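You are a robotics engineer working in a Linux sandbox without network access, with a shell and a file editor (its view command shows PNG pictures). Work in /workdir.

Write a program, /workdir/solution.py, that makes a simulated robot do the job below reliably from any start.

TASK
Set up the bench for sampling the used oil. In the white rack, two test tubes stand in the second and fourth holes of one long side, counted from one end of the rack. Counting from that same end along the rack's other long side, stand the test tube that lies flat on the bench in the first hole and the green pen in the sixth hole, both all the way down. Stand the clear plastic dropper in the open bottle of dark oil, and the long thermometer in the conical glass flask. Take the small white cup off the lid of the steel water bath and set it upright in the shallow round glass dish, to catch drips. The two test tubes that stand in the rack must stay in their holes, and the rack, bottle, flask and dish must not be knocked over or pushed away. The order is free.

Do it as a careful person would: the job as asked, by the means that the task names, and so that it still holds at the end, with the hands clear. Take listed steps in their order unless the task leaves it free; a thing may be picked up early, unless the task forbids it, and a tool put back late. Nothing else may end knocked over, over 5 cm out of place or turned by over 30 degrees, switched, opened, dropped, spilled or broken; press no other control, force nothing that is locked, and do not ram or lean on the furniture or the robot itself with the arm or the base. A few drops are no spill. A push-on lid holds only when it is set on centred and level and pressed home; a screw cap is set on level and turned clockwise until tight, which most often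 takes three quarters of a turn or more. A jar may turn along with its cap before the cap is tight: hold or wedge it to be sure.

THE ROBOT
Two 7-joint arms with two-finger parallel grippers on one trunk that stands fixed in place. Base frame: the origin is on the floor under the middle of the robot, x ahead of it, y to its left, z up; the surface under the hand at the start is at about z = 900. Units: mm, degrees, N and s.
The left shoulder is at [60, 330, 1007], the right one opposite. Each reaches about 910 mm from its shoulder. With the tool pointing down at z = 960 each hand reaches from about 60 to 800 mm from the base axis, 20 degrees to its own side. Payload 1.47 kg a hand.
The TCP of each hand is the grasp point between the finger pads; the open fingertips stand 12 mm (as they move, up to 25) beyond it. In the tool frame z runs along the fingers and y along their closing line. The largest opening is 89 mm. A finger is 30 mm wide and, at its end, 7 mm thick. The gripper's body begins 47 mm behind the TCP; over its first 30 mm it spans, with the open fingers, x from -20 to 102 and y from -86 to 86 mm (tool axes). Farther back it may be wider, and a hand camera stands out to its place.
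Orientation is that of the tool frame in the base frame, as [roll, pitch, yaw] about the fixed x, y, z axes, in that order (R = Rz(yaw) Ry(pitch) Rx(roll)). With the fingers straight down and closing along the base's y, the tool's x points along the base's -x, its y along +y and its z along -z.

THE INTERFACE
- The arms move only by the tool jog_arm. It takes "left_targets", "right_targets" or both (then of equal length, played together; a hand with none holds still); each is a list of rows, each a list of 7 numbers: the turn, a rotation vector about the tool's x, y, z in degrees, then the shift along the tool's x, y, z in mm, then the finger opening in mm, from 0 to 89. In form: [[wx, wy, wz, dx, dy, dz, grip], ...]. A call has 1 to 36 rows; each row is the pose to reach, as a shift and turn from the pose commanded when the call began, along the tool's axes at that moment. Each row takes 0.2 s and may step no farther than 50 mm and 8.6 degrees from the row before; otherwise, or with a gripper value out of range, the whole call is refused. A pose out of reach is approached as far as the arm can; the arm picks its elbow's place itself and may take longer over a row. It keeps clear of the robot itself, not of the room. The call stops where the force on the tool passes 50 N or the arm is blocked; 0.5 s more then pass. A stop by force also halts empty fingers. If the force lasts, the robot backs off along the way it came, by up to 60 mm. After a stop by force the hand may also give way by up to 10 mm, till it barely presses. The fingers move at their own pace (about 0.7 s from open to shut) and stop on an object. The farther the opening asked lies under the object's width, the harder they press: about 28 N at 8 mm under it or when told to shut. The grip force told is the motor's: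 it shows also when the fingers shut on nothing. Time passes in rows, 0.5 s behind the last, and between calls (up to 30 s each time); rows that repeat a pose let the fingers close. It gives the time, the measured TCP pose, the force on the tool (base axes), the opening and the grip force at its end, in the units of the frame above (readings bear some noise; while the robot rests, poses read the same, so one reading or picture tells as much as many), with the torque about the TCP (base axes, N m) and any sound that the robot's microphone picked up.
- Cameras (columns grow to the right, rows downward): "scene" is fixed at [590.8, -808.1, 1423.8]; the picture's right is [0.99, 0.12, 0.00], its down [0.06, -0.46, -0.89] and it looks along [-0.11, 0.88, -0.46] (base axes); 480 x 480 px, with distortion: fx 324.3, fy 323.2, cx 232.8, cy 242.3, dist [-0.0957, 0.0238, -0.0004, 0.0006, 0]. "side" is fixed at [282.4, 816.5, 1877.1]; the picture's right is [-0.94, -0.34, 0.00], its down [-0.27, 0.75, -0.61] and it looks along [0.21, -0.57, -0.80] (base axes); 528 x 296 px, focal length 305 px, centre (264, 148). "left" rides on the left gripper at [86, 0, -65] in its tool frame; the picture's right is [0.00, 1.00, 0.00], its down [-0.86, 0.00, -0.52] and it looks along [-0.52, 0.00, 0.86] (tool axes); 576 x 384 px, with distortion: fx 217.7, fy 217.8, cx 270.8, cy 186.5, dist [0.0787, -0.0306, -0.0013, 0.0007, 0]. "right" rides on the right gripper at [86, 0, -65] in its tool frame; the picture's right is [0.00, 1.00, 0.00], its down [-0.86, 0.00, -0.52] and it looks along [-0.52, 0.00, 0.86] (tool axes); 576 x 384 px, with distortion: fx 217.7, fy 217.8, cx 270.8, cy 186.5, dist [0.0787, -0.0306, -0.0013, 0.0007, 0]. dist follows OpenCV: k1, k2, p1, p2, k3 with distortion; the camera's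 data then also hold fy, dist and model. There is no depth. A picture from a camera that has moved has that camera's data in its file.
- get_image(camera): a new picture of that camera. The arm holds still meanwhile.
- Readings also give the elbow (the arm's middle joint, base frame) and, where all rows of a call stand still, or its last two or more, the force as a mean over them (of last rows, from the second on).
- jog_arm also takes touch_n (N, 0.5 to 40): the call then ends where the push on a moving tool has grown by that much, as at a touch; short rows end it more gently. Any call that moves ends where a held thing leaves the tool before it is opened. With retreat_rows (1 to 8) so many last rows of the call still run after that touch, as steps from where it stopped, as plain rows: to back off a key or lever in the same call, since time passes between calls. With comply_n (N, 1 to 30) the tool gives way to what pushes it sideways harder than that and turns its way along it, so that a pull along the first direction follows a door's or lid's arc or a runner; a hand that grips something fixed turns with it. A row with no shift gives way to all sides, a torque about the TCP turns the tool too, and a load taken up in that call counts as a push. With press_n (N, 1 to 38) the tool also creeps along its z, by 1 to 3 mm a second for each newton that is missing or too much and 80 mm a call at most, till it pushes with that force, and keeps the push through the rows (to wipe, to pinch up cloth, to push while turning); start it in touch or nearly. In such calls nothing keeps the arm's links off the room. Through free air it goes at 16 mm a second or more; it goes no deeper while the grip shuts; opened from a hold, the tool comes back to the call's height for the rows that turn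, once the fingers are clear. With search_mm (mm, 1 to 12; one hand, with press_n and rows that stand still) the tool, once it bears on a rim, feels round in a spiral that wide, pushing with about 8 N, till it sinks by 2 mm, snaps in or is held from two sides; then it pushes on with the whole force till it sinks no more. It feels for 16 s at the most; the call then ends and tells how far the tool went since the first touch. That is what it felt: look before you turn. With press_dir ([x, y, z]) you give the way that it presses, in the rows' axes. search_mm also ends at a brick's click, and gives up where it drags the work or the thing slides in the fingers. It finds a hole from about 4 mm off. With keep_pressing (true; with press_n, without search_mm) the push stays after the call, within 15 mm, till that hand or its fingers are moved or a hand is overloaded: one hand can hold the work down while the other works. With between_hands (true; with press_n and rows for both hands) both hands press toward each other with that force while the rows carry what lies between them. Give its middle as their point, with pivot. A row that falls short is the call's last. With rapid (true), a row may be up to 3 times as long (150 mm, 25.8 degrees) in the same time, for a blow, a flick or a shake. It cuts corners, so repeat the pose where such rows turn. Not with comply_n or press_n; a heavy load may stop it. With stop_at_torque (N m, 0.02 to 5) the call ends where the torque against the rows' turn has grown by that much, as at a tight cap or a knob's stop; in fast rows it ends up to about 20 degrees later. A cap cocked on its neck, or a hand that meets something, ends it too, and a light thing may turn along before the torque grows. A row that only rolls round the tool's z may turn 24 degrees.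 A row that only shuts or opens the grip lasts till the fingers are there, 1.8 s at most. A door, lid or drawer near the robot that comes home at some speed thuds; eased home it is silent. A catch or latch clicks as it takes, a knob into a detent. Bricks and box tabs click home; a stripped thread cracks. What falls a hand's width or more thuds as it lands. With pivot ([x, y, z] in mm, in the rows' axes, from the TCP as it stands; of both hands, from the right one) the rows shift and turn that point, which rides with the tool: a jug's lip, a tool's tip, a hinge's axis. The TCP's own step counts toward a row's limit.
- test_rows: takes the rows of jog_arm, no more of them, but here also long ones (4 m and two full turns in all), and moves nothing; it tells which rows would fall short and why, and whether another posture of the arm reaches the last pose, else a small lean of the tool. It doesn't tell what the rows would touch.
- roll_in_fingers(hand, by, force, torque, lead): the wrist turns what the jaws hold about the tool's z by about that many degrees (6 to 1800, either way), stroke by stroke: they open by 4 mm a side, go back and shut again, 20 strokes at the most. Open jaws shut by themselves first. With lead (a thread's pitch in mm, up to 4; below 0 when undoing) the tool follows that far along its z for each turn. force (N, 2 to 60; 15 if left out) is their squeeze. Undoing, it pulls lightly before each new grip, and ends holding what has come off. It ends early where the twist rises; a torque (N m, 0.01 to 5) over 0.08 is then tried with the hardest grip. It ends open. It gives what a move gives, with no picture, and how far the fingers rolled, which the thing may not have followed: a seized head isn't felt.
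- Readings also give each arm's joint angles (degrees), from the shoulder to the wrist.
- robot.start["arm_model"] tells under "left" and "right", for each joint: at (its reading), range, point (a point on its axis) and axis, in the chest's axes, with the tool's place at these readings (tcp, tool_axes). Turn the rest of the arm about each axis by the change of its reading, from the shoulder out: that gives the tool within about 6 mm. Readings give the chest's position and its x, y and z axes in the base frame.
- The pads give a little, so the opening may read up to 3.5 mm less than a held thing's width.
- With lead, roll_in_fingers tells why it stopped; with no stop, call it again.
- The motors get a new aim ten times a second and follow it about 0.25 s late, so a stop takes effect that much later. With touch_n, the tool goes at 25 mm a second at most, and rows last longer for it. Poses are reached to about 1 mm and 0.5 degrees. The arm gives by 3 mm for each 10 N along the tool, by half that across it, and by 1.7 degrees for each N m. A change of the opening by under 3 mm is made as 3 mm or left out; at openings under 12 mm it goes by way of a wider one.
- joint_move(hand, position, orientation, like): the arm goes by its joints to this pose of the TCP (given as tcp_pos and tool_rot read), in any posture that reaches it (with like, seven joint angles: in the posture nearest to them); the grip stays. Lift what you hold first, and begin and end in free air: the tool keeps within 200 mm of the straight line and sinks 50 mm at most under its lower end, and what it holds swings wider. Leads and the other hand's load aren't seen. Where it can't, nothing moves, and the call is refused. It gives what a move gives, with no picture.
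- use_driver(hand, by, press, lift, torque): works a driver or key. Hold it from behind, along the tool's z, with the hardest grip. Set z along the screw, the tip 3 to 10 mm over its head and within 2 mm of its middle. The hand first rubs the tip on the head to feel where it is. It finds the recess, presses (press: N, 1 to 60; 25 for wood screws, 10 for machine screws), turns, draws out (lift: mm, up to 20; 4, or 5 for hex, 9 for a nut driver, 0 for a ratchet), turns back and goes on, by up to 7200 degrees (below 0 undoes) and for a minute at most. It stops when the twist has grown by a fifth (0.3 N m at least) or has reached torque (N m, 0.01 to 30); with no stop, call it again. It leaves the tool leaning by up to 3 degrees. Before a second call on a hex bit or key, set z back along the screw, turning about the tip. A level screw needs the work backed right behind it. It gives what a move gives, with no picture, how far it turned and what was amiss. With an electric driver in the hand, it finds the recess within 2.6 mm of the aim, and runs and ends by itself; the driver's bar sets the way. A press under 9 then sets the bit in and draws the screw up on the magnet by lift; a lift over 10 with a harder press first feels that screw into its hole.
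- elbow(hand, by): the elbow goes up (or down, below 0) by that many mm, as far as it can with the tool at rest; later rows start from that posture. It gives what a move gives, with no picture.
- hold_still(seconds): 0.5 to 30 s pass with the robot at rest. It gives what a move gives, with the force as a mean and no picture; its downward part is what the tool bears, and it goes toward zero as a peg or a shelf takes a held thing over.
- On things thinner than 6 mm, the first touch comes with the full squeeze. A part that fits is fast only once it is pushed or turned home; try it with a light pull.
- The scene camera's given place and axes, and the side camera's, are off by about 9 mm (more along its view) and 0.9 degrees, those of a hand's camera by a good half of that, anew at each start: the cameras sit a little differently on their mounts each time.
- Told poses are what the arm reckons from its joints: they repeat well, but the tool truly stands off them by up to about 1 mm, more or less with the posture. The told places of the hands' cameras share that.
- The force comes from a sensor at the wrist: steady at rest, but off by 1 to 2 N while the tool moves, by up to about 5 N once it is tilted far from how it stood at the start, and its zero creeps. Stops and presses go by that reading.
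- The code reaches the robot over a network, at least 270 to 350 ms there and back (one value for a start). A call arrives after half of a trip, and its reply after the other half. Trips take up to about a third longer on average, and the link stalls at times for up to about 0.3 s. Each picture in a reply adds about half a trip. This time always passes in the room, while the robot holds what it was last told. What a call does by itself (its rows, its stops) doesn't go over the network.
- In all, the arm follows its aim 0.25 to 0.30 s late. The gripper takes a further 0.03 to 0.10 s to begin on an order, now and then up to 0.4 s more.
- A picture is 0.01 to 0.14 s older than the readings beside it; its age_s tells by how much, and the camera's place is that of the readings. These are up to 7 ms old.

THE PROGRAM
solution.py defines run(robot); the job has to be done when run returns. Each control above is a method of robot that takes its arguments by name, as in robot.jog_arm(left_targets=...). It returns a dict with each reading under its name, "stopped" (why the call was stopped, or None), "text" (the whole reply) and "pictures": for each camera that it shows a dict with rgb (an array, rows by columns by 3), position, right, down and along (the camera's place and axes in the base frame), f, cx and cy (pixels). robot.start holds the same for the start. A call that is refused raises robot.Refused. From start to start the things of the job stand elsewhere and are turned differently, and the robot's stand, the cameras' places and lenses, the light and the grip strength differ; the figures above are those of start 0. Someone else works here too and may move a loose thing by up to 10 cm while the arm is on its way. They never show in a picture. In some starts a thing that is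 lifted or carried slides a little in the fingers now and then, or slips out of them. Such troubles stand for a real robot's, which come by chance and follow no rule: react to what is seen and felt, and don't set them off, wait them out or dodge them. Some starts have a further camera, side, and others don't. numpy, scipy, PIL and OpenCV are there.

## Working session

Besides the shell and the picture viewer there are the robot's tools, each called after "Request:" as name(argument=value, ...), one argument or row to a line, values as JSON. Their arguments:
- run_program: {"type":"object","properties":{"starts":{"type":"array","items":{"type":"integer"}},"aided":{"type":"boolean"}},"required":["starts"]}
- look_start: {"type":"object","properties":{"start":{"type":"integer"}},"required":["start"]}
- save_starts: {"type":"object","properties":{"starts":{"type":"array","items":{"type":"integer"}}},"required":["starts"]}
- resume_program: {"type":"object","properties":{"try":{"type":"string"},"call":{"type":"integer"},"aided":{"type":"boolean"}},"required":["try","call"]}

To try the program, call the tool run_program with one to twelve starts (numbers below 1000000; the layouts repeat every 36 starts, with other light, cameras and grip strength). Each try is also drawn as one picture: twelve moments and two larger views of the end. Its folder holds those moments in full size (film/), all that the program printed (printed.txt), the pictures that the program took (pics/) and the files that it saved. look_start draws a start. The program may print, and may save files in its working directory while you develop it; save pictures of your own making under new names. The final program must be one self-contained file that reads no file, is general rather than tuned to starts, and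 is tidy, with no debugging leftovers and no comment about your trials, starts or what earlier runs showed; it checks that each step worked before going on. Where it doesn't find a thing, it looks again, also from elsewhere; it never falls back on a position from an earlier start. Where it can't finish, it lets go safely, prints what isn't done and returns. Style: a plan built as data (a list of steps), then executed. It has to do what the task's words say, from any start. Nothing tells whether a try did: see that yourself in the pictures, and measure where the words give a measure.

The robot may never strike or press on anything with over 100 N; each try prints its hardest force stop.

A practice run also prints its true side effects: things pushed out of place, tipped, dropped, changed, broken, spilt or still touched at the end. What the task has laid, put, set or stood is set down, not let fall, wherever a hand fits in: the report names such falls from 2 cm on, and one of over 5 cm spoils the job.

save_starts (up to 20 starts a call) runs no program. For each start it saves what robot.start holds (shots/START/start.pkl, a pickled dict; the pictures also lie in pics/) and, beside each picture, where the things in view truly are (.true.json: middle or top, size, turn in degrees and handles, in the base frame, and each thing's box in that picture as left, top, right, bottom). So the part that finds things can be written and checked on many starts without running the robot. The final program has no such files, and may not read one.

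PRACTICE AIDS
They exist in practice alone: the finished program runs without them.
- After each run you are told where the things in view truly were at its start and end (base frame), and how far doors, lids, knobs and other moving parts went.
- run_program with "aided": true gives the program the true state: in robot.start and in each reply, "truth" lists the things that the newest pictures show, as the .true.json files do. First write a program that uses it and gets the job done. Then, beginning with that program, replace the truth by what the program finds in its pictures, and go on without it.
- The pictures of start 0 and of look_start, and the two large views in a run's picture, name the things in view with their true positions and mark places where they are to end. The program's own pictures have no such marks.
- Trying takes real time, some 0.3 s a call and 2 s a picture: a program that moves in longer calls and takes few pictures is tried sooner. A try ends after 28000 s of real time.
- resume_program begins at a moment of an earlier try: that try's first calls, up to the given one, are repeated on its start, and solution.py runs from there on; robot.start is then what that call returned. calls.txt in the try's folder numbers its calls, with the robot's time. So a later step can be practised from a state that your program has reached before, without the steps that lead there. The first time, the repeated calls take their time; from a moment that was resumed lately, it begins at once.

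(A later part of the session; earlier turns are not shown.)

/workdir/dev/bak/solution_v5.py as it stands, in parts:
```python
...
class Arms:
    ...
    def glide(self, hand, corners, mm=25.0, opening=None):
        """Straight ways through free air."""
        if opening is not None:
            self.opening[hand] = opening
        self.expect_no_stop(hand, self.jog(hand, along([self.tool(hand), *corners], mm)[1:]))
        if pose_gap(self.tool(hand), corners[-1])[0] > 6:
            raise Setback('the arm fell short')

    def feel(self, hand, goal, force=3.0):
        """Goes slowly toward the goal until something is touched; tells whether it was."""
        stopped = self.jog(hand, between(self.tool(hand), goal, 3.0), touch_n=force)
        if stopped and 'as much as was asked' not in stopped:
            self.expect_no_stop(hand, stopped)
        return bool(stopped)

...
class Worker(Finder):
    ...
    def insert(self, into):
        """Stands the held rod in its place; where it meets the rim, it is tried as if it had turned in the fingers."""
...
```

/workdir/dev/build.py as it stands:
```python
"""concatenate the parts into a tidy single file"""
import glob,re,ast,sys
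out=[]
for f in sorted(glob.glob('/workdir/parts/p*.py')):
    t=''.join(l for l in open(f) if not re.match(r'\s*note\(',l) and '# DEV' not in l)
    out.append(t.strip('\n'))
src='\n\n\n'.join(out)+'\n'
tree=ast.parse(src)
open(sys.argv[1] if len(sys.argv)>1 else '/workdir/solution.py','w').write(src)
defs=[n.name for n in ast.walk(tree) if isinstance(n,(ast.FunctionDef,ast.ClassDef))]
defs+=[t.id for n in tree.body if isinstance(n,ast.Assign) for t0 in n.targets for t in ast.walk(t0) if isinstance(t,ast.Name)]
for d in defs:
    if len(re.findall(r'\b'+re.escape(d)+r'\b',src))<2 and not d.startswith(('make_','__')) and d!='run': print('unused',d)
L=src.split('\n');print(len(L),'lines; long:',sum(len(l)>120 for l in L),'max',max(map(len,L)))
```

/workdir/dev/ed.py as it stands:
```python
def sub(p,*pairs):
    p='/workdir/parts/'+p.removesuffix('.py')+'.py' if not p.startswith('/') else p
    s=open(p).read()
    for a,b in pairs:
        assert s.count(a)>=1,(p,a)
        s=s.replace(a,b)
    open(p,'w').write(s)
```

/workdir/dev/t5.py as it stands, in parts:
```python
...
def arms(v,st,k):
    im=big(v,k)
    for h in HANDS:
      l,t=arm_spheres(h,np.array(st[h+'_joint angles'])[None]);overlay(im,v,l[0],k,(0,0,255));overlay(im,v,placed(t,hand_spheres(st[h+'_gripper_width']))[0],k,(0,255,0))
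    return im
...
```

Request:
run_program(
  starts=[468,469,470,471,472,473],
)

```text
start 468: the program ran to its end; ended at 408 s after 195 calls; force stops 0; side effects: none; picture: runs/031_start468/film.png
truly, at the start (base frame, mm): pen middle [522.0, -181.0, 905.0], turned -77.0 degrees; rk top [641.0, -69.0, 904.0], turned -87.0 degrees; dropper middle [408.0, -309.0, 907.0], turned -153.0 degrees; used engine oil bottle middle [613.0, -226.0, 966.0], turned -131.0 degrees; lab thermometer middle [463.0, -59.0, 905.0], turned -84.0 degrees; conical flask middle [877.0, -109.0, 972.0], turned 174.0 degrees; test tube middle [529.0, 165.0, 908.0], turned 103.0 degrees; rk top [633.0, 81.0, 904.0], turned -87.0 degrees; small white cup middle [570.0, 685.0, 1198.0], turned -90.0 degrees; petri dish middle [392.0, 487.0, 907.0], turned -115.0 degrees; test tube middle [664.0, 56.0, 979.0], turned 147.0 degrees; test tube middle [667.0, -4.0, 979.0], turned 147.0 degrees; warming bath return hose middle [673.0, 380.0, 1283.0]; test tube rack middle [653.0, 7.0, 937.0], turned -87.0 degrees; steel bath lid middle [565.0, 510.0, 1207.0], turned -90.0 degrees
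truly, at the end (base frame, mm): pen middle [522.0, -181.0, 905.0], turned -77.0 degrees; rk top [641.0, -69.0, 904.0], turned -87.0 degrees; dropper middle [408.0, -309.0, 907.0], turned -153.0 degrees; used engine oil bottle middle [613.0, -226.0, 966.0], turned -131.0 degrees; lab thermometer middle [463.0, -59.0, 905.0], turned -84.0 degrees; conical flask middle [877.0, -109.0, 972.0], turned 174.0 degrees; test tube middle [529.0, 165.0, 908.0], turned 103.0 degrees; rk top [633.0, 81.0, 904.0], turned -87.0 degrees; small white cup middle [392.0, 486.0, 915.0], turned 172.0 degrees; petri dish middle [392.0, 487.0, 907.0], turned -115.0 degrees; test tube middle [664.0, 56.0, 979.0], turned 147.0 degrees; test tube middle [667.0, -4.0, 979.0], turned 147.0 degrees
truly, parts that move: centrifuge speed knob turns from 0 (shut) to 270 (open) degrees: 0 at the start, 0 to 0 on the way, 0 at the end; warming bath switch turns from -10 (shut) to 10 (open) degrees: 10 at the start, 10 to 10 on the way, 10 at the end; rotameter valve turns from 0 (shut) to 270 (open) degrees: 0 at the start, 0 to 0 on the way, 0 at the end; air pump knob turns from 0 (shut) to 270 (open) degrees: 0 at the start, 0 to 0 on the way, 0 at the end; centrifuge lid turns from 0 (shut) to 100 (open) degrees: -0 at the start, -0 to -0 on the way, -0 at the end; centrifuge power button slides from 0 (shut) to 2 (open) mm: -0 at the start, -0 to -0 on the way, -0 at the end; warming bath socket flap turns from 0 (shut) to 115 (open) degrees: 28.3 at the start, 28.3 to 28.3 on the way, 28.3 at the end; warming bath temperature knob turns from 0 (shut) to 270 (open) degrees: 98 at the start, 98 to 98 on the way, 98 at the end
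set at [ 501.  600. 1207.]
now at [ 536.  600. 1207.]
137 v26 t299 missed cup 9.0 43.5
push True [ 570.  600. 1207.] ['142 v27 t305 cup None None', '147 v27 t323 pushed [555.1, 599.2, 1194.9]', '152 v28 t330 cup e84.5 0.36 1.0']
real 870 in calls 627

start 469: the program ran to its end; ended at 352 s after 176 calls; force stops 0; side effects: none; picture: runs/031_start469/film.png
truly, at the start (base frame, mm): pen middle [467.0, -12.0, 905.0], turned 102.0 degrees; rk top [809.0, -188.0, 904.0], turned -55.0 degrees; dropper middle [340.0, -327.0, 907.0], turned 107.0 degrees; used engine oil bottle middle [526.0, -333.0, 966.0], turned -122.0 degrees; lab thermometer middle [376.0, -9.0, 905.0], turned 75.0 degrees; conical flask middle [599.0, -161.0, 972.0], turned 141.0 degrees; test tube middle [634.0, 72.0, 908.0], turned 157.0 degrees; rk top [722.0, -65.0, 904.0], turned -55.0 degrees; small white cup middle [570.0, 635.0, 1198.0], turned -90.0 degrees; petri dish middle [406.0, 265.0, 907.0], turned -104.0 degrees; test tube middle [761.0, -70.0, 979.0], turned 179.0 degrees; test tube middle [796.0, -119.0, 979.0], turned 179.0 degrees; warming bath return hose middle [673.0, 330.0, 1283.0]; steel bath lid middle [565.0, 460.0, 1207.0], turned -90.0 degrees
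truly, at the end (base frame, mm): pen middle [467.0, -12.0, 905.0], turned 102.0 degrees; rk top [809.0, -188.0, 904.0], turned -55.0 degrees; dropper middle [340.0, -327.0, 907.0], turned 107.0 degrees; used engine oil bottle middle [526.0, -333.0, 966.0], turned -122.0 degrees; lab thermometer middle [376.0, -9.0, 905.0], turned 75.0 degrees; conical flask middle [599.0, -161.0, 972.0], turned 141.0 degrees; test tube middle [634.0, 72.0, 908.0], turned 157.0 degrees; rk top [722.0, -65.0, 904.0], turned -55.0 degrees; small white cup middle [404.0, 265.0, 915.0], turned -66.0 degrees; petri dish middle [406.0, 265.0, 907.0], turned -104.0 degrees; test tube middle [761.0, -70.0, 979.0], turned 179.0 degrees; test tube middle [796.0, -119.0, 979.0], turned 179.0 degrees
truly, parts that move: centrifuge speed knob turns from 0 (shut) to 270 (open) degrees: 0 at the start, 0 to 0 on the way, 0 at the end; rotameter valve turns from 0 (shut) to 270 (open) degrees: 0 at the start, 0 to 0 on the way, 0 at the end; centrifuge lid turns from 0 (shut) to 100 (open) degrees: -0 at the start, -0 to -0 on the way, -0 at the end; centrifuge power button slides from 0 (shut) to 2 (open) mm: -0 at the start, -0 to -0 on the way, -0 at the end; centre boss wing screw turns from 0 (shut) to 180 (open) degrees: 0 at the start, 0 to 0 on the way, 0 at the end; warming bath switch turns from -10 (shut) to 10 (open) degrees: 10 at the start, 10 to 10 on the way, 10 at the end; centre boss thumb screw turns from 0 (shut) to 180 (open) degrees: -0 at the start, -0 to -0 on the way, -0 at the end; lower boss wing screw turns from 0 (shut) to 180 (open) degrees: 0 at the start, 0 to 0 on the way, 0 at the end
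set at [ 503.  616. 1207.]
now at [ 549.  617. 1207.]
push True [ 570.  617. 1207.] ['119 v23 t244 cup None None', '125 v23 t262 pushed [554.6, 617.2, 1195.3]', '130 v24 t268 cup e65.5 0.32 1.0']
real 771 in calls 528

start 470: the program ran to its end; ended at 346 s after 179 calls; force stops 0; side effects: none; picture: runs/031_start470/film.png
truly, at the start (base frame, mm): pen middle [656.0, -339.0, 905.0], turned 77.0 degrees; rk top [740.0, -149.0, 904.0], turned -147.0 degrees; dropper middle [480.0, -227.0, 907.0], turned -90.0 degrees; used engine oil bottle middle [578.0, -373.0, 966.0], turned -146.0 degrees; lab thermometer middle [408.0, -203.0, 905.0], turned 72.0 degrees; conical flask middle [620.0, -175.0, 972.0], turned 4.0 degrees; test tube middle [611.0, -8.0, 908.0], turned -80.0 degrees; rk top [867.0, -67.0, 904.0], turned -147.0 degrees; small white cup middle [620.0, 635.0, 1198.0], turned -90.0 degrees; petri dish middle [433.0, 209.0, 907.0], turned 30.0 degrees; test tube middle [860.0, -106.0, 979.0], turned 87.0 degrees; test tube middle [809.0, -138.0, 979.0], turned 87.0 degrees
truly, at the end (base frame, mm): pen middle [656.0, -339.0, 905.0], turned 77.0 degrees; rk top [740.0, -149.0, 904.0], turned -147.0 degrees; dropper middle [480.0, -227.0, 907.0], turned -90.0 degrees; used engine oil bottle middle [578.0, -373.0, 966.0], turned -146.0 degrees; lab thermometer middle [408.0, -203.0, 905.0], turned 72.0 degrees; conical flask middle [620.0, -175.0, 972.0], turned 4.0 degrees; test tube middle [611.0, -8.0, 908.0], turned -80.0 degrees; small white cup middle [432.0, 211.0, 915.0], turned -151.0 degrees; petri dish middle [433.0, 209.0, 907.0], turned 30.0 degrees; test tube middle [860.0, -106.0, 979.0], turned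 87.0 degrees; test tube middle [809.0, -138.0, 979.0], turned 87.0 degrees
truly, parts that move: warming bath switch turns from -10 (shut) to 10 (open) degrees: 10 at the start, 10 to 10 on the way, 10 at the end; rotameter valve turns from 0 (shut) to 270 (open) degrees: 0 at the start, 0 to 0 on the way, 0 at the end; air pump knob turns from 0 (shut) to 270 (open) degrees: 0 at the start, 0 to 0 on the way, 0 at the end; centrifuge lid turns from 0 (shut) to 100 (open) degrees: -0 at the start, -0 to -0 on the way, -0 at the end; centrifuge speed knob turns from 0 (shut) to 270 (open) degrees: 0 at the start, 0 to 0 on the way, 0 at the end; warming bath socket flap turns from 0 (shut) to 115 (open) degrees: 28.3 at the start, 28.3 to 28.3 on the way, 28.3 at the end; spare socket flap turns from 0 (shut) to 115 (open) degrees: -0 at the start, -0 to -0 on the way, -0 at the end; centrifuge power button slides from 0 (shut) to 2 (open) mm: -0 at the start, -0 to -0 on the way, -0 at the end
set at [ 503.  587. 1207.]
now at [ 558.  586. 1207.]
push True [ 570.  586. 1207.] ['120 v26 t238 cup None None', '126 v26 t256 pushed [554.8, 586.5, 1193.8]', '131 v27 t263 cup e97.4 0.64 1.0']
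real 800 in calls 547

start 471: the program ran to its end; ended at 395 s after 210 calls; force stops 0; side effects: none; picture: runs/031_start471/film.png
truly, at the start (base frame, mm): pen middle [564.0, -157.0, 905.0], turned 117.0 degrees; rk top [687.0, -174.0, 904.0], turned -150.0 degrees; dropper middle [402.0, -141.0, 907.0], turned -17.0 degrees; used engine oil bottle middle [608.0, -403.0, 966.0], turned -100.0 degrees; lab thermometer middle [369.0, -337.0, 905.0], turned 78.0 degrees; conical flask middle [843.0, -363.0, 972.0], turned -136.0 degrees; test tube middle [490.0, -20.0, 908.0], turned 137.0 degrees; rk top [817.0, -98.0, 904.0], turned -150.0 degrees; small white cup middle [569.0, 585.0, 1198.0], turned -90.0 degrees; petri dish middle [427.0, 144.0, 907.0], turned -72.0 degrees; test tube middle [809.0, -137.0, 979.0], turned 84.0 degrees; test tube middle [756.0, -167.0, 979.0], turned 84.0 degrees; warming bath return hose middle [673.0, 280.0, 1283.0]; steel bath lid middle [565.0, 410.0, 1207.0], turned -90.0 degrees; warming bath cord middle [892.0, 67.0, 1148.0]
truly, at the end (base frame, mm): pen middle [564.0, -157.0, 905.0], turned 117.0 degrees; rk top [687.0, -174.0, 904.0], turned -150.0 degrees; dropper middle [402.0, -141.0, 907.0], turned -17.0 degrees; used engine oil bottle middle [608.0, -403.0, 966.0], turned -100.0 degrees; lab thermometer middle [369.0, -337.0, 905.0], turned 78.0 degrees; conical flask middle [843.0, -363.0, 972.0], turned -136.0 degrees; test tube middle [490.0, -20.0, 908.0], turned 137.0 degrees; rk top [817.0, -98.0, 904.0], turned -150.0 degrees; small white cup middle [426.0, 144.0, 915.0], turned -142.0 degrees; petri dish middle [427.0, 144.0, 907.0], turned -72.0 degrees; test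 tube middle [809.0, -137.0, 979.0], turned 84.0 degrees; test tube middle [756.0, -167.0, 979.0], turned 84.0 degrees
truly, parts that move: warming bath switch turns from -10 (shut) to 10 (open) degrees: 10 at the start, 10 to 10 on the way, 10 at the end; warming bath socket flap turns from 0 (shut) to 115 (open) degrees: 28.3 at the start, 28.3 to 28.3 on the way, 28.3 at the end; warming bath temperature knob turns from 0 (shut) to 270 (open) degrees: 98 at the start, 98 to 98 on the way, 98 at the end; rotameter valve turns from 0 (shut) to 270 (open) degrees: 0 at the start, 0 to 0 on the way, 0 at the end; air pump knob turns from 0 (shut) to 270 (open) degrees: 0 at the start, 0 to 0 on the way, 0 at the end; centrifuge speed knob turns from 0 (shut) to 270 (open) degrees: 0 at the start, 0 to 0 on the way, 0 at the end; centrifuge lid turns from 0 (shut) to 100 (open) degrees: -0 at the start, -0 to -0 on the way, -0 at the end; centrifuge power button slides from 0 (shut) to 2 (open) mm: -0 at the start, -0 to -0 on the way, -0 at the end
set at [ 503.  559. 1207.]
now at [ 542.  560. 1207.]
push True [ 569.  560. 1207.] ['142 v23 t271 cup None None', '148 v23 t288 pushed [554.9, 560.2, 1194.0]', '153 v24 t296 cup e125.2 0.60 1.0']
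real 830 in calls 610

start 472: the program ran to its end; ended at 264 s after 139 calls; force stops 0; side effects: none; picture: runs/031_start472/film.png
truly, at the start (base frame, mm): pen middle [566.0, -175.0, 905.0], turned -77.0 degrees; rk top [679.0, -198.0, 904.0], turned -81.0 degrees; dropper middle [451.0, -408.0, 907.0], turned -22.0 degrees; used engine oil bottle middle [464.0, -264.0, 966.0], turned -95.0 degrees; lab thermometer middle [351.0, -30.0, 905.0], turned -102.0 degrees; conical flask middle [809.0, -242.0, 972.0], turned -64.0 degrees; test tube middle [538.0, -38.0, 908.0], turned -32.0 degrees; rk top [657.0, -49.0, 904.0], turned -81.0 degrees; small white cup middle [570.0, 585.0, 1198.0], turned -90.0 degrees; petri dish middle [360.0, 411.0, 907.0], turned 87.0 degrees; test tube middle [690.0, -71.0, 979.0], turned 153.0 degrees; test tube middle [699.0, -131.0, 979.0], turned 153.0 degrees; warming bath return hose middle [673.0, 280.0, 1283.0]; steel bath lid middle [565.0, 410.0, 1207.0], turned -90.0 degrees
truly, at the end (base frame, mm): pen middle [566.0, -175.0, 905.0], turned -77.0 degrees; rk top [679.0, -198.0, 904.0], turned -81.0 degrees; dropper middle [451.0, -408.0, 907.0], turned -22.0 degrees; used engine oil bottle middle [464.0, -264.0, 966.0], turned -95.0 degrees; lab thermometer middle [351.0, -30.0, 905.0], turned -102.0 degrees; conical flask middle [809.0, -242.0, 972.0], turned -64.0 degrees; test tube middle [538.0, -38.0, 908.0], turned -32.0 degrees; rk top [657.0, -49.0, 904.0], turned -81.0 degrees; small white cup middle [355.0, 410.0, 915.0], turned 132.0 degrees; petri dish middle [360.0, 411.0, 907.0], turned 87.0 degrees; test tube middle [690.0, -71.0, 979.0], turned 153.0 degrees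; test tube middle [699.0, -131.0, 979.0], turned 153.0 degrees; air pump knob middle [418.0, 753.0, 1004.0], turned to 0.0 degrees (shut 0.0, open 270.0)
truly, parts that move: rotameter valve turns from 0 (shut) to 270 (open) degrees: 0 at the start, 0 to 0 on the way, 0 at the end; air pump knob turns from 0 (shut) to 270 (open) degrees: 0 at the start, 0 to 0 on the way, 0 at the end; centrifuge speed knob turns from 0 (shut) to 270 (open) degrees: 0 at the start, 0 to 0 on the way, 0 at the end; centrifuge lid turns from 0 (shut) to 100 (open) degrees: -0 at the start, -0 to -0 on the way, -0 at the end; warming bath socket flap turns from 0 (shut) to 115 (open) degrees: 28.3 at the start, 28.3 to 28.3 on the way, 28.3 at the end; spare socket flap turns from 0 (shut) to 115 (open) degrees: -0 at the start, -0 to -0 on the way, -0 at the end; centrifuge power button slides from 0 (shut) to 2 (open) mm: -0 at the start, -0 to -0 on the way, -0 at the end; warming bath switch turns from -10 (shut) to 10 (open) degrees: 10 at the start, 10 to 10 on the way, 10 at the end
set at [ 503.  625. 1207.]
now at [ 503.  532. 1207.]
real 579 in calls 383

start 473: the program ran to its end; ended at 340 s after 168 calls; force stops 0; side effects: none; picture: runs/031_start473/film.png
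truly, at the start (base frame, mm): pen middle [518.0, -212.0, 905.0], turned -120.0 degrees; rk top [766.0, -187.0, 904.0], turned -26.0 degrees; dropper middle [450.0, -367.0, 907.0], turned -69.0 degrees; used engine oil bottle middle [421.0, -239.0, 966.0], turned -179.0 degrees; lab thermometer middle [354.0, -122.0, 905.0], turned 92.0 degrees; conical flask middle [806.0, -317.0, 972.0], turned -121.0 degrees; test tube middle [525.0, 25.0, 908.0], turned 99.0 degrees; rk top [630.0, -122.0, 904.0], turned -26.0 degrees; small white cup middle [570.0, 585.0, 1198.0], turned -90.0 degrees; petri dish middle [412.0, 121.0, 907.0], turned 165.0 degrees; test tube middle [667.0, -107.0, 979.0], turned -152.0 degrees; test tube middle [721.0, -133.0, 979.0], turned -152.0 degrees; warming bath return hose middle [673.0, 280.0, 1283.0]; steel bath lid middle [565.0, 410.0, 1207.0], turned -90.0 degrees
truly, at the end (base frame, mm): pen middle [518.0, -212.0, 905.0], turned -120.0 degrees; rk top [766.0, -187.0, 904.0], turned -26.0 degrees; dropper middle [450.0, -367.0, 907.0], turned -69.0 degrees; used engine oil bottle middle [421.0, -239.0, 966.0], turned -179.0 degrees; lab thermometer middle [354.0, -122.0, 905.0], turned 92.0 degrees; conical flask middle [806.0, -317.0, 972.0], turned -121.0 degrees; test tube middle [525.0, 25.0, 908.0], turned 99.0 degrees; rk top [630.0, -122.0, 904.0], turned -26.0 degrees; small white cup middle [411.0, 123.0, 915.0], turned -133.0 degrees; petri dish middle [412.0, 121.0, 907.0], turned 165.0 degrees; test tube middle [667.0, -107.0, 979.0], turned -152.0 degrees; test tube middle [721.0, -133.0, 979.0], turned -152.0 degrees
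truly, parts that move: rotameter valve turns from 0 (shut) to 270 (open) degrees: 0 at the start, 0 to 0 on the way, 0 at the end; centrifuge speed knob turns from 0 (shut) to 270 (open) degrees: 0 at the start, 0 to 0 on the way, 0 at the end; centrifuge lid turns from 0 (shut) to 100 (open) degrees: -0 at the start, -0 to -0 on the way, -0 at the end; centrifuge power button slides from 0 (shut) to 2 (open) mm: -0 at the start, -0 to -0 on the way, -0 at the end; warming bath socket flap turns from 0 (shut) to 115 (open) degrees: 28.3 at the start, 28.3 to 28.3 on the way, 28.3 at the end; upper boss thumb screw turns from 0 (shut) to 180 (open) degrees: -0 at the start, -0 to -0 on the way, -0 at the end; upper boss wing screw turns from 0 (shut) to 180 (open) degrees: 0 at the start, 0 to 0 on the way, 0 at the end; warming bath switch turns from -10 (shut) to 10 (open) degrees: 10 at the start, 10 to 10 on the way, 10 at the end
set at [ 502.  541. 1207.]
now at [ 588.  527. 1207.]
real 648 in calls 484
```

```bash
cd /workdir; cat > /tmp/e.py <<'E'
import sys; sys.path.insert(0,'/workdir/dev')
from ed import sub
sub('p93_work',('''        arms.glide(hand, [start], 15.0)
        arms.feel(hand, end)
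''','''        if not arms.feel(hand, start):
            arms.feel(hand, end)
'''),("        arms.glide(hand, [start, away], 15.0)\n","        arms.glide(hand, [away], 15.0)\n"))
sub('p5_things',("HANDLE_X, HANDLE_GATE = 547.0, (522.0, 629.0)  # the bar, and the stretch of y where fingers pass between its posts\n",
"HANDLE_X = 547.0\nHANDLE_GATE = (522.0, 629.0)  # the stretch of y where the fingers pass between the handle's posts\n"))
E
python /tmp/e.py; python dev/build.py; python dev/unused.py; cp solution.py dev/bak/solution_v6.py; cp -r parts dev/bak/ctx12_v6; grep -n "DEV\|note(" solution.py; diff dev/bak/solution_v5.py solution.py
```

```text
2474 lines; long: 0 max 120
undefined set()
attrs never read set()
514a515,519
>     def make_burnt(self):
>         """One where the picture is burnt out to white, with nothing dark close by."""
>         dimmest = cv2.blur(self.rgb.min(2), (3, 3))
>         return np.float32((cv2.medianBlur(dimmest, 21) > 251) & (cv2.erode(dimmest, np.ones((19, 19))) > 215))
> 
516c521
<         """One where the picture shows the room, zero on the hand's own gripper and at the border."""
---
>         """One where the picture shows the room; zero on the hand's own gripper, where burnt out, and at the border."""
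518c523
<         clear[2:-2, 2:-2] = 1
---
>         clear[2:-2, 2:-2] = 1 - self.layer('burnt')[2:-2, 2:-2]
551a557,559
>     def is_dazzled(self, point):
>         return self.read('burnt', self.project(point + 30 * circle(8)[0])).mean() > 0.4
> 
815a824,825
> HANDLE_X = 547.0
> HANDLE_GATE = (522.0, 629.0)  # the stretch of y where the fingers pass between the handle's posts
1169a1180,1192
> def push_ways(bench, rim):
>     """For a cup under the lid's handle, ways down before it; with each, the pose to which shut fingers can push it."""
>     x, y, _ = bench.local(rim)
>     gate, ahead, ways = np.clip(y, *HANDLE_GATE), bench.frame[:3, 0], []
>     if on_lid(rim) and abs(x - HANDLE_X) < 24 and abs(y - gate) < 24:
>         for tilt, roll in product((50, 44), (-90, 90)):
>             rotation = CupGrasp(tilt).tool(rim, bearing(ahead))[:3, :3] @ turn(UP, roll)
>             start, end = (pose(rotation, apply(bench.frame, [tips, gate, LID_Z + 7.5]) - TIP * rotation[:, 2])
>                           for tips in (min(x, HANDLE_X) - 30, HANDLE_X + 8))
>             ways.append((50 - tilt, [shifted(start, 50 * UP - 20 * ahead), start], end))
>     return clear_ways(ways, bench.solids(('cup', 'bath')), 0.0, 3.0, 15.0)
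> 
> 
1808c1831,1835
<         return self.arms.look(hands[0])
---
>         view = self.arms.look(hands[0])
>         if len(hands) > 1 and view.is_dazzled(target):
>             with suppress(Setback):
>                 return self.look_at(name, target, distance, unlike, hands[1])
>         return view
2318a2346,2360
>     def push_cup_out(self):
>         """Pushes a cup from under the lid's handle, where no grasp gets at it; False if it stands elsewhere."""
>         arms, ways = self.arms, push_ways(self.bench, self.bench.places['cup'])
>         hand = next((hand for hand in HANDS if self.rate(hand, ways, ('cup',))), None)
>         if hand is None:
>             return False
>         arms.grip(hand, 0.0)
>         _, (away, start), end = self.go(hand, ways)
>         if not arms.feel(hand, start):
>             arms.feel(hand, end)
>         arms.glide(hand, [away], 15.0)
>         arms.grip(hand, CUP_OPENING)
>         self.find_anew('cup')
>         return True
> 
2322c2364
<         for _ in range(6):
---
>         for round_number in range(6):
2324a2367,2368
>                 if round_number < 3 and self.push_cup_out():
>                     continue
```

Request:
run_program(
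  starts=[547,543],
)

```text
start 547: the program ran to its end; ended at 668 s after 360 calls; force stops 0; side effects: none; picture: runs/032_start547/film.png
truly, at the start (base frame, mm): pen middle [648.0, -206.0, 905.0], turned 111.0 degrees; rk top [902.0, -199.0, 904.0], turned -40.0 degrees; dropper middle [555.0, -172.0, 907.0], turned -107.0 degrees; used engine oil bottle middle [651.0, -340.0, 966.0], turned 135.0 degrees; lab thermometer middle [461.0, -239.0, 905.0], turned -88.0 degrees; conical flask middle [803.0, -331.0, 972.0], turned 116.0 degrees; test tube middle [640.0, 3.0, 908.0], turned -73.0 degrees; rk top [787.0, -102.0, 904.0], turned -40.0 degrees; small white cup middle [670.0, 635.0, 1198.0], turned -90.0 degrees; petri dish middle [545.0, 163.0, 907.0], turned 33.0 degrees; test tube middle [826.0, -97.0, 979.0], turned -166.0 degrees; test tube middle [872.0, -136.0, 979.0], turned -166.0 degrees
truly, at the end (base frame, mm): pen middle [906.0, -195.0, 975.0], turned -139.0 degrees; rk top [902.0, -199.0, 904.0], turned -40.0 degrees; dropper middle [649.0, -340.0, 981.0], turned -58.0 degrees; used engine oil bottle middle [651.0, -340.0, 966.0], turned 135.0 degrees; lab thermometer middle [797.0, -322.0, 1054.0], turned 133.0 degrees; conical flask middle [803.0, -331.0, 972.0], turned 116.0 degrees; test tube middle [782.0, -103.0, 978.0], turned 173.0 degrees; rk top [787.0, -102.0, 904.0], turned -40.0 degrees; small white cup middle [543.0, 165.0, 915.0], turned -151.0 degrees; petri dish middle [545.0, 163.0, 907.0], turned 33.0 degrees; test tube middle [826.0, -97.0, 979.0], turned -166.0 degrees; test tube middle [872.0, -136.0, 979.0], turned -166.0 degrees
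truly, parts that move: warming bath socket flap turns from 0 (shut) to 115 (open) degrees: 28.3 at the start, 28.3 to 28.3 on the way, 28.3 at the end; centrifuge speed knob turns from 0 (shut) to 270 (open) degrees: 0 at the start, 0 to 0 on the way, 0 at the end; centrifuge lid turns from 0 (shut) to 100 (open) degrees: -0 at the start, -0 to -0 on the way, -0 at the end; centrifuge power button slides from 0 (shut) to 2 (open) mm: -0 at the start, -0 to -0 on the way, -0 at the end; rotameter valve turns from 0 (shut) to 270 (open) degrees: 0 at the start, 0 to 0 on the way, 0 at the end; air pump knob turns from 0 (shut) to 270 (open) degrees: 0 at the start, 0 to 0 on the way, 0 at the end; upper boss thumb screw turns from 0 (shut) to 180 (open) degrees: -0 at the start, -0 to -0 on the way, -0 at the end; warming bath switch turns from -10 (shut) to 10 (open) degrees: 10 at the start, 10 to 10 on the way, 10 at the end

start 543: the program ran to its end; ended at 640 s after 315 calls; force stops 0; side effects: none; picture: runs/032_start543/film.png
truly, at the start (base frame, mm): pen middle [564.0, -157.0, 905.0], turned 117.0 degrees; rk top [687.0, -174.0, 904.0], turned -150.0 degrees; dropper middle [402.0, -141.0, 907.0], turned -17.0 degrees; used engine oil bottle middle [608.0, -403.0, 966.0], turned -100.0 degrees; lab thermometer middle [369.0, -337.0, 905.0], turned 78.0 degrees; conical flask middle [843.0, -363.0, 972.0], turned -136.0 degrees; test tube middle [490.0, -20.0, 908.0], turned 137.0 degrees; rk top [817.0, -98.0, 904.0], turned -150.0 degrees; small white cup middle [570.0, 585.0, 1198.0], turned -90.0 degrees; petri dish middle [427.0, 144.0, 907.0], turned -72.0 degrees; test tube middle [809.0, -137.0, 979.0], turned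 84.0 degrees; test tube middle [756.0, -167.0, 979.0], turned 84.0 degrees; warming bath return hose middle [673.0, 280.0, 1283.0]; steel bath lid middle [565.0, 410.0, 1207.0], turned -90.0 degrees
truly, at the end (base frame, mm): pen middle [683.0, -176.0, 975.0], turned 29.0 degrees; rk top [687.0, -174.0, 904.0], turned -150.0 degrees; dropper middle [608.0, -402.0, 980.0], turned -27.0 degrees; used engine oil bottle middle [608.0, -403.0, 966.0], turned -100.0 degrees; lab thermometer middle [854.0, -362.0, 1053.0], turned 10.0 degrees; conical flask middle [843.0, -363.0, 972.0], turned -136.0 degrees; test tube middle [817.0, -95.0, 979.0], turned 2.0 degrees; rk top [817.0, -98.0, 904.0], turned -150.0 degrees; small white cup middle [425.0, 146.0, 915.0], turned -117.0 degrees; petri dish middle [427.0, 144.0, 907.0], turned -72.0 degrees; test tube middle [809.0, -137.0, 979.0], turned 84.0 degrees; test tube middle [756.0, -167.0, 979.0], turned 84.0 degrees; air pump knob middle [418.0, 753.0, 1004.0], turned to 0.0 degrees (shut 0.0, open 270.0)
truly, parts that move: warming bath switch turns from -10 (shut) to 10 (open) degrees: 10 at the start, 10 to 10 on the way, 10 at the end; rotameter valve turns from 0 (shut) to 270 (open) degrees: 0 at the start, 0 to 0 on the way, 0 at the end; centrifuge speed knob turns from 0 (shut) to 270 (open) degrees: 0 at the start, 0 to 0 on the way, 0 at the end; centrifuge lid turns from 0 (shut) to 100 (open) degrees: -0 at the start, -0 to -0 on the way, -0 at the end; warming bath socket flap turns from 0 (shut) to 115 (open) degrees: 28.3 at the start, 28.3 to 28.3 on the way, 28.3 at the end; centrifuge power button slides from 0 (shut) to 2 (open) mm: -0 at the start, -0 to -0 on the way, -0 at the end; warming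 bath temperature knob turns from 0 (shut) to 270 (open) degrees: 98 at the start, 98 to 98 on the way, 98 at the end; spare socket flap turns from 0 (shut) to 115 (open) degrees: -0 at the start, -0 to -0 on the way, -0 at the end
```

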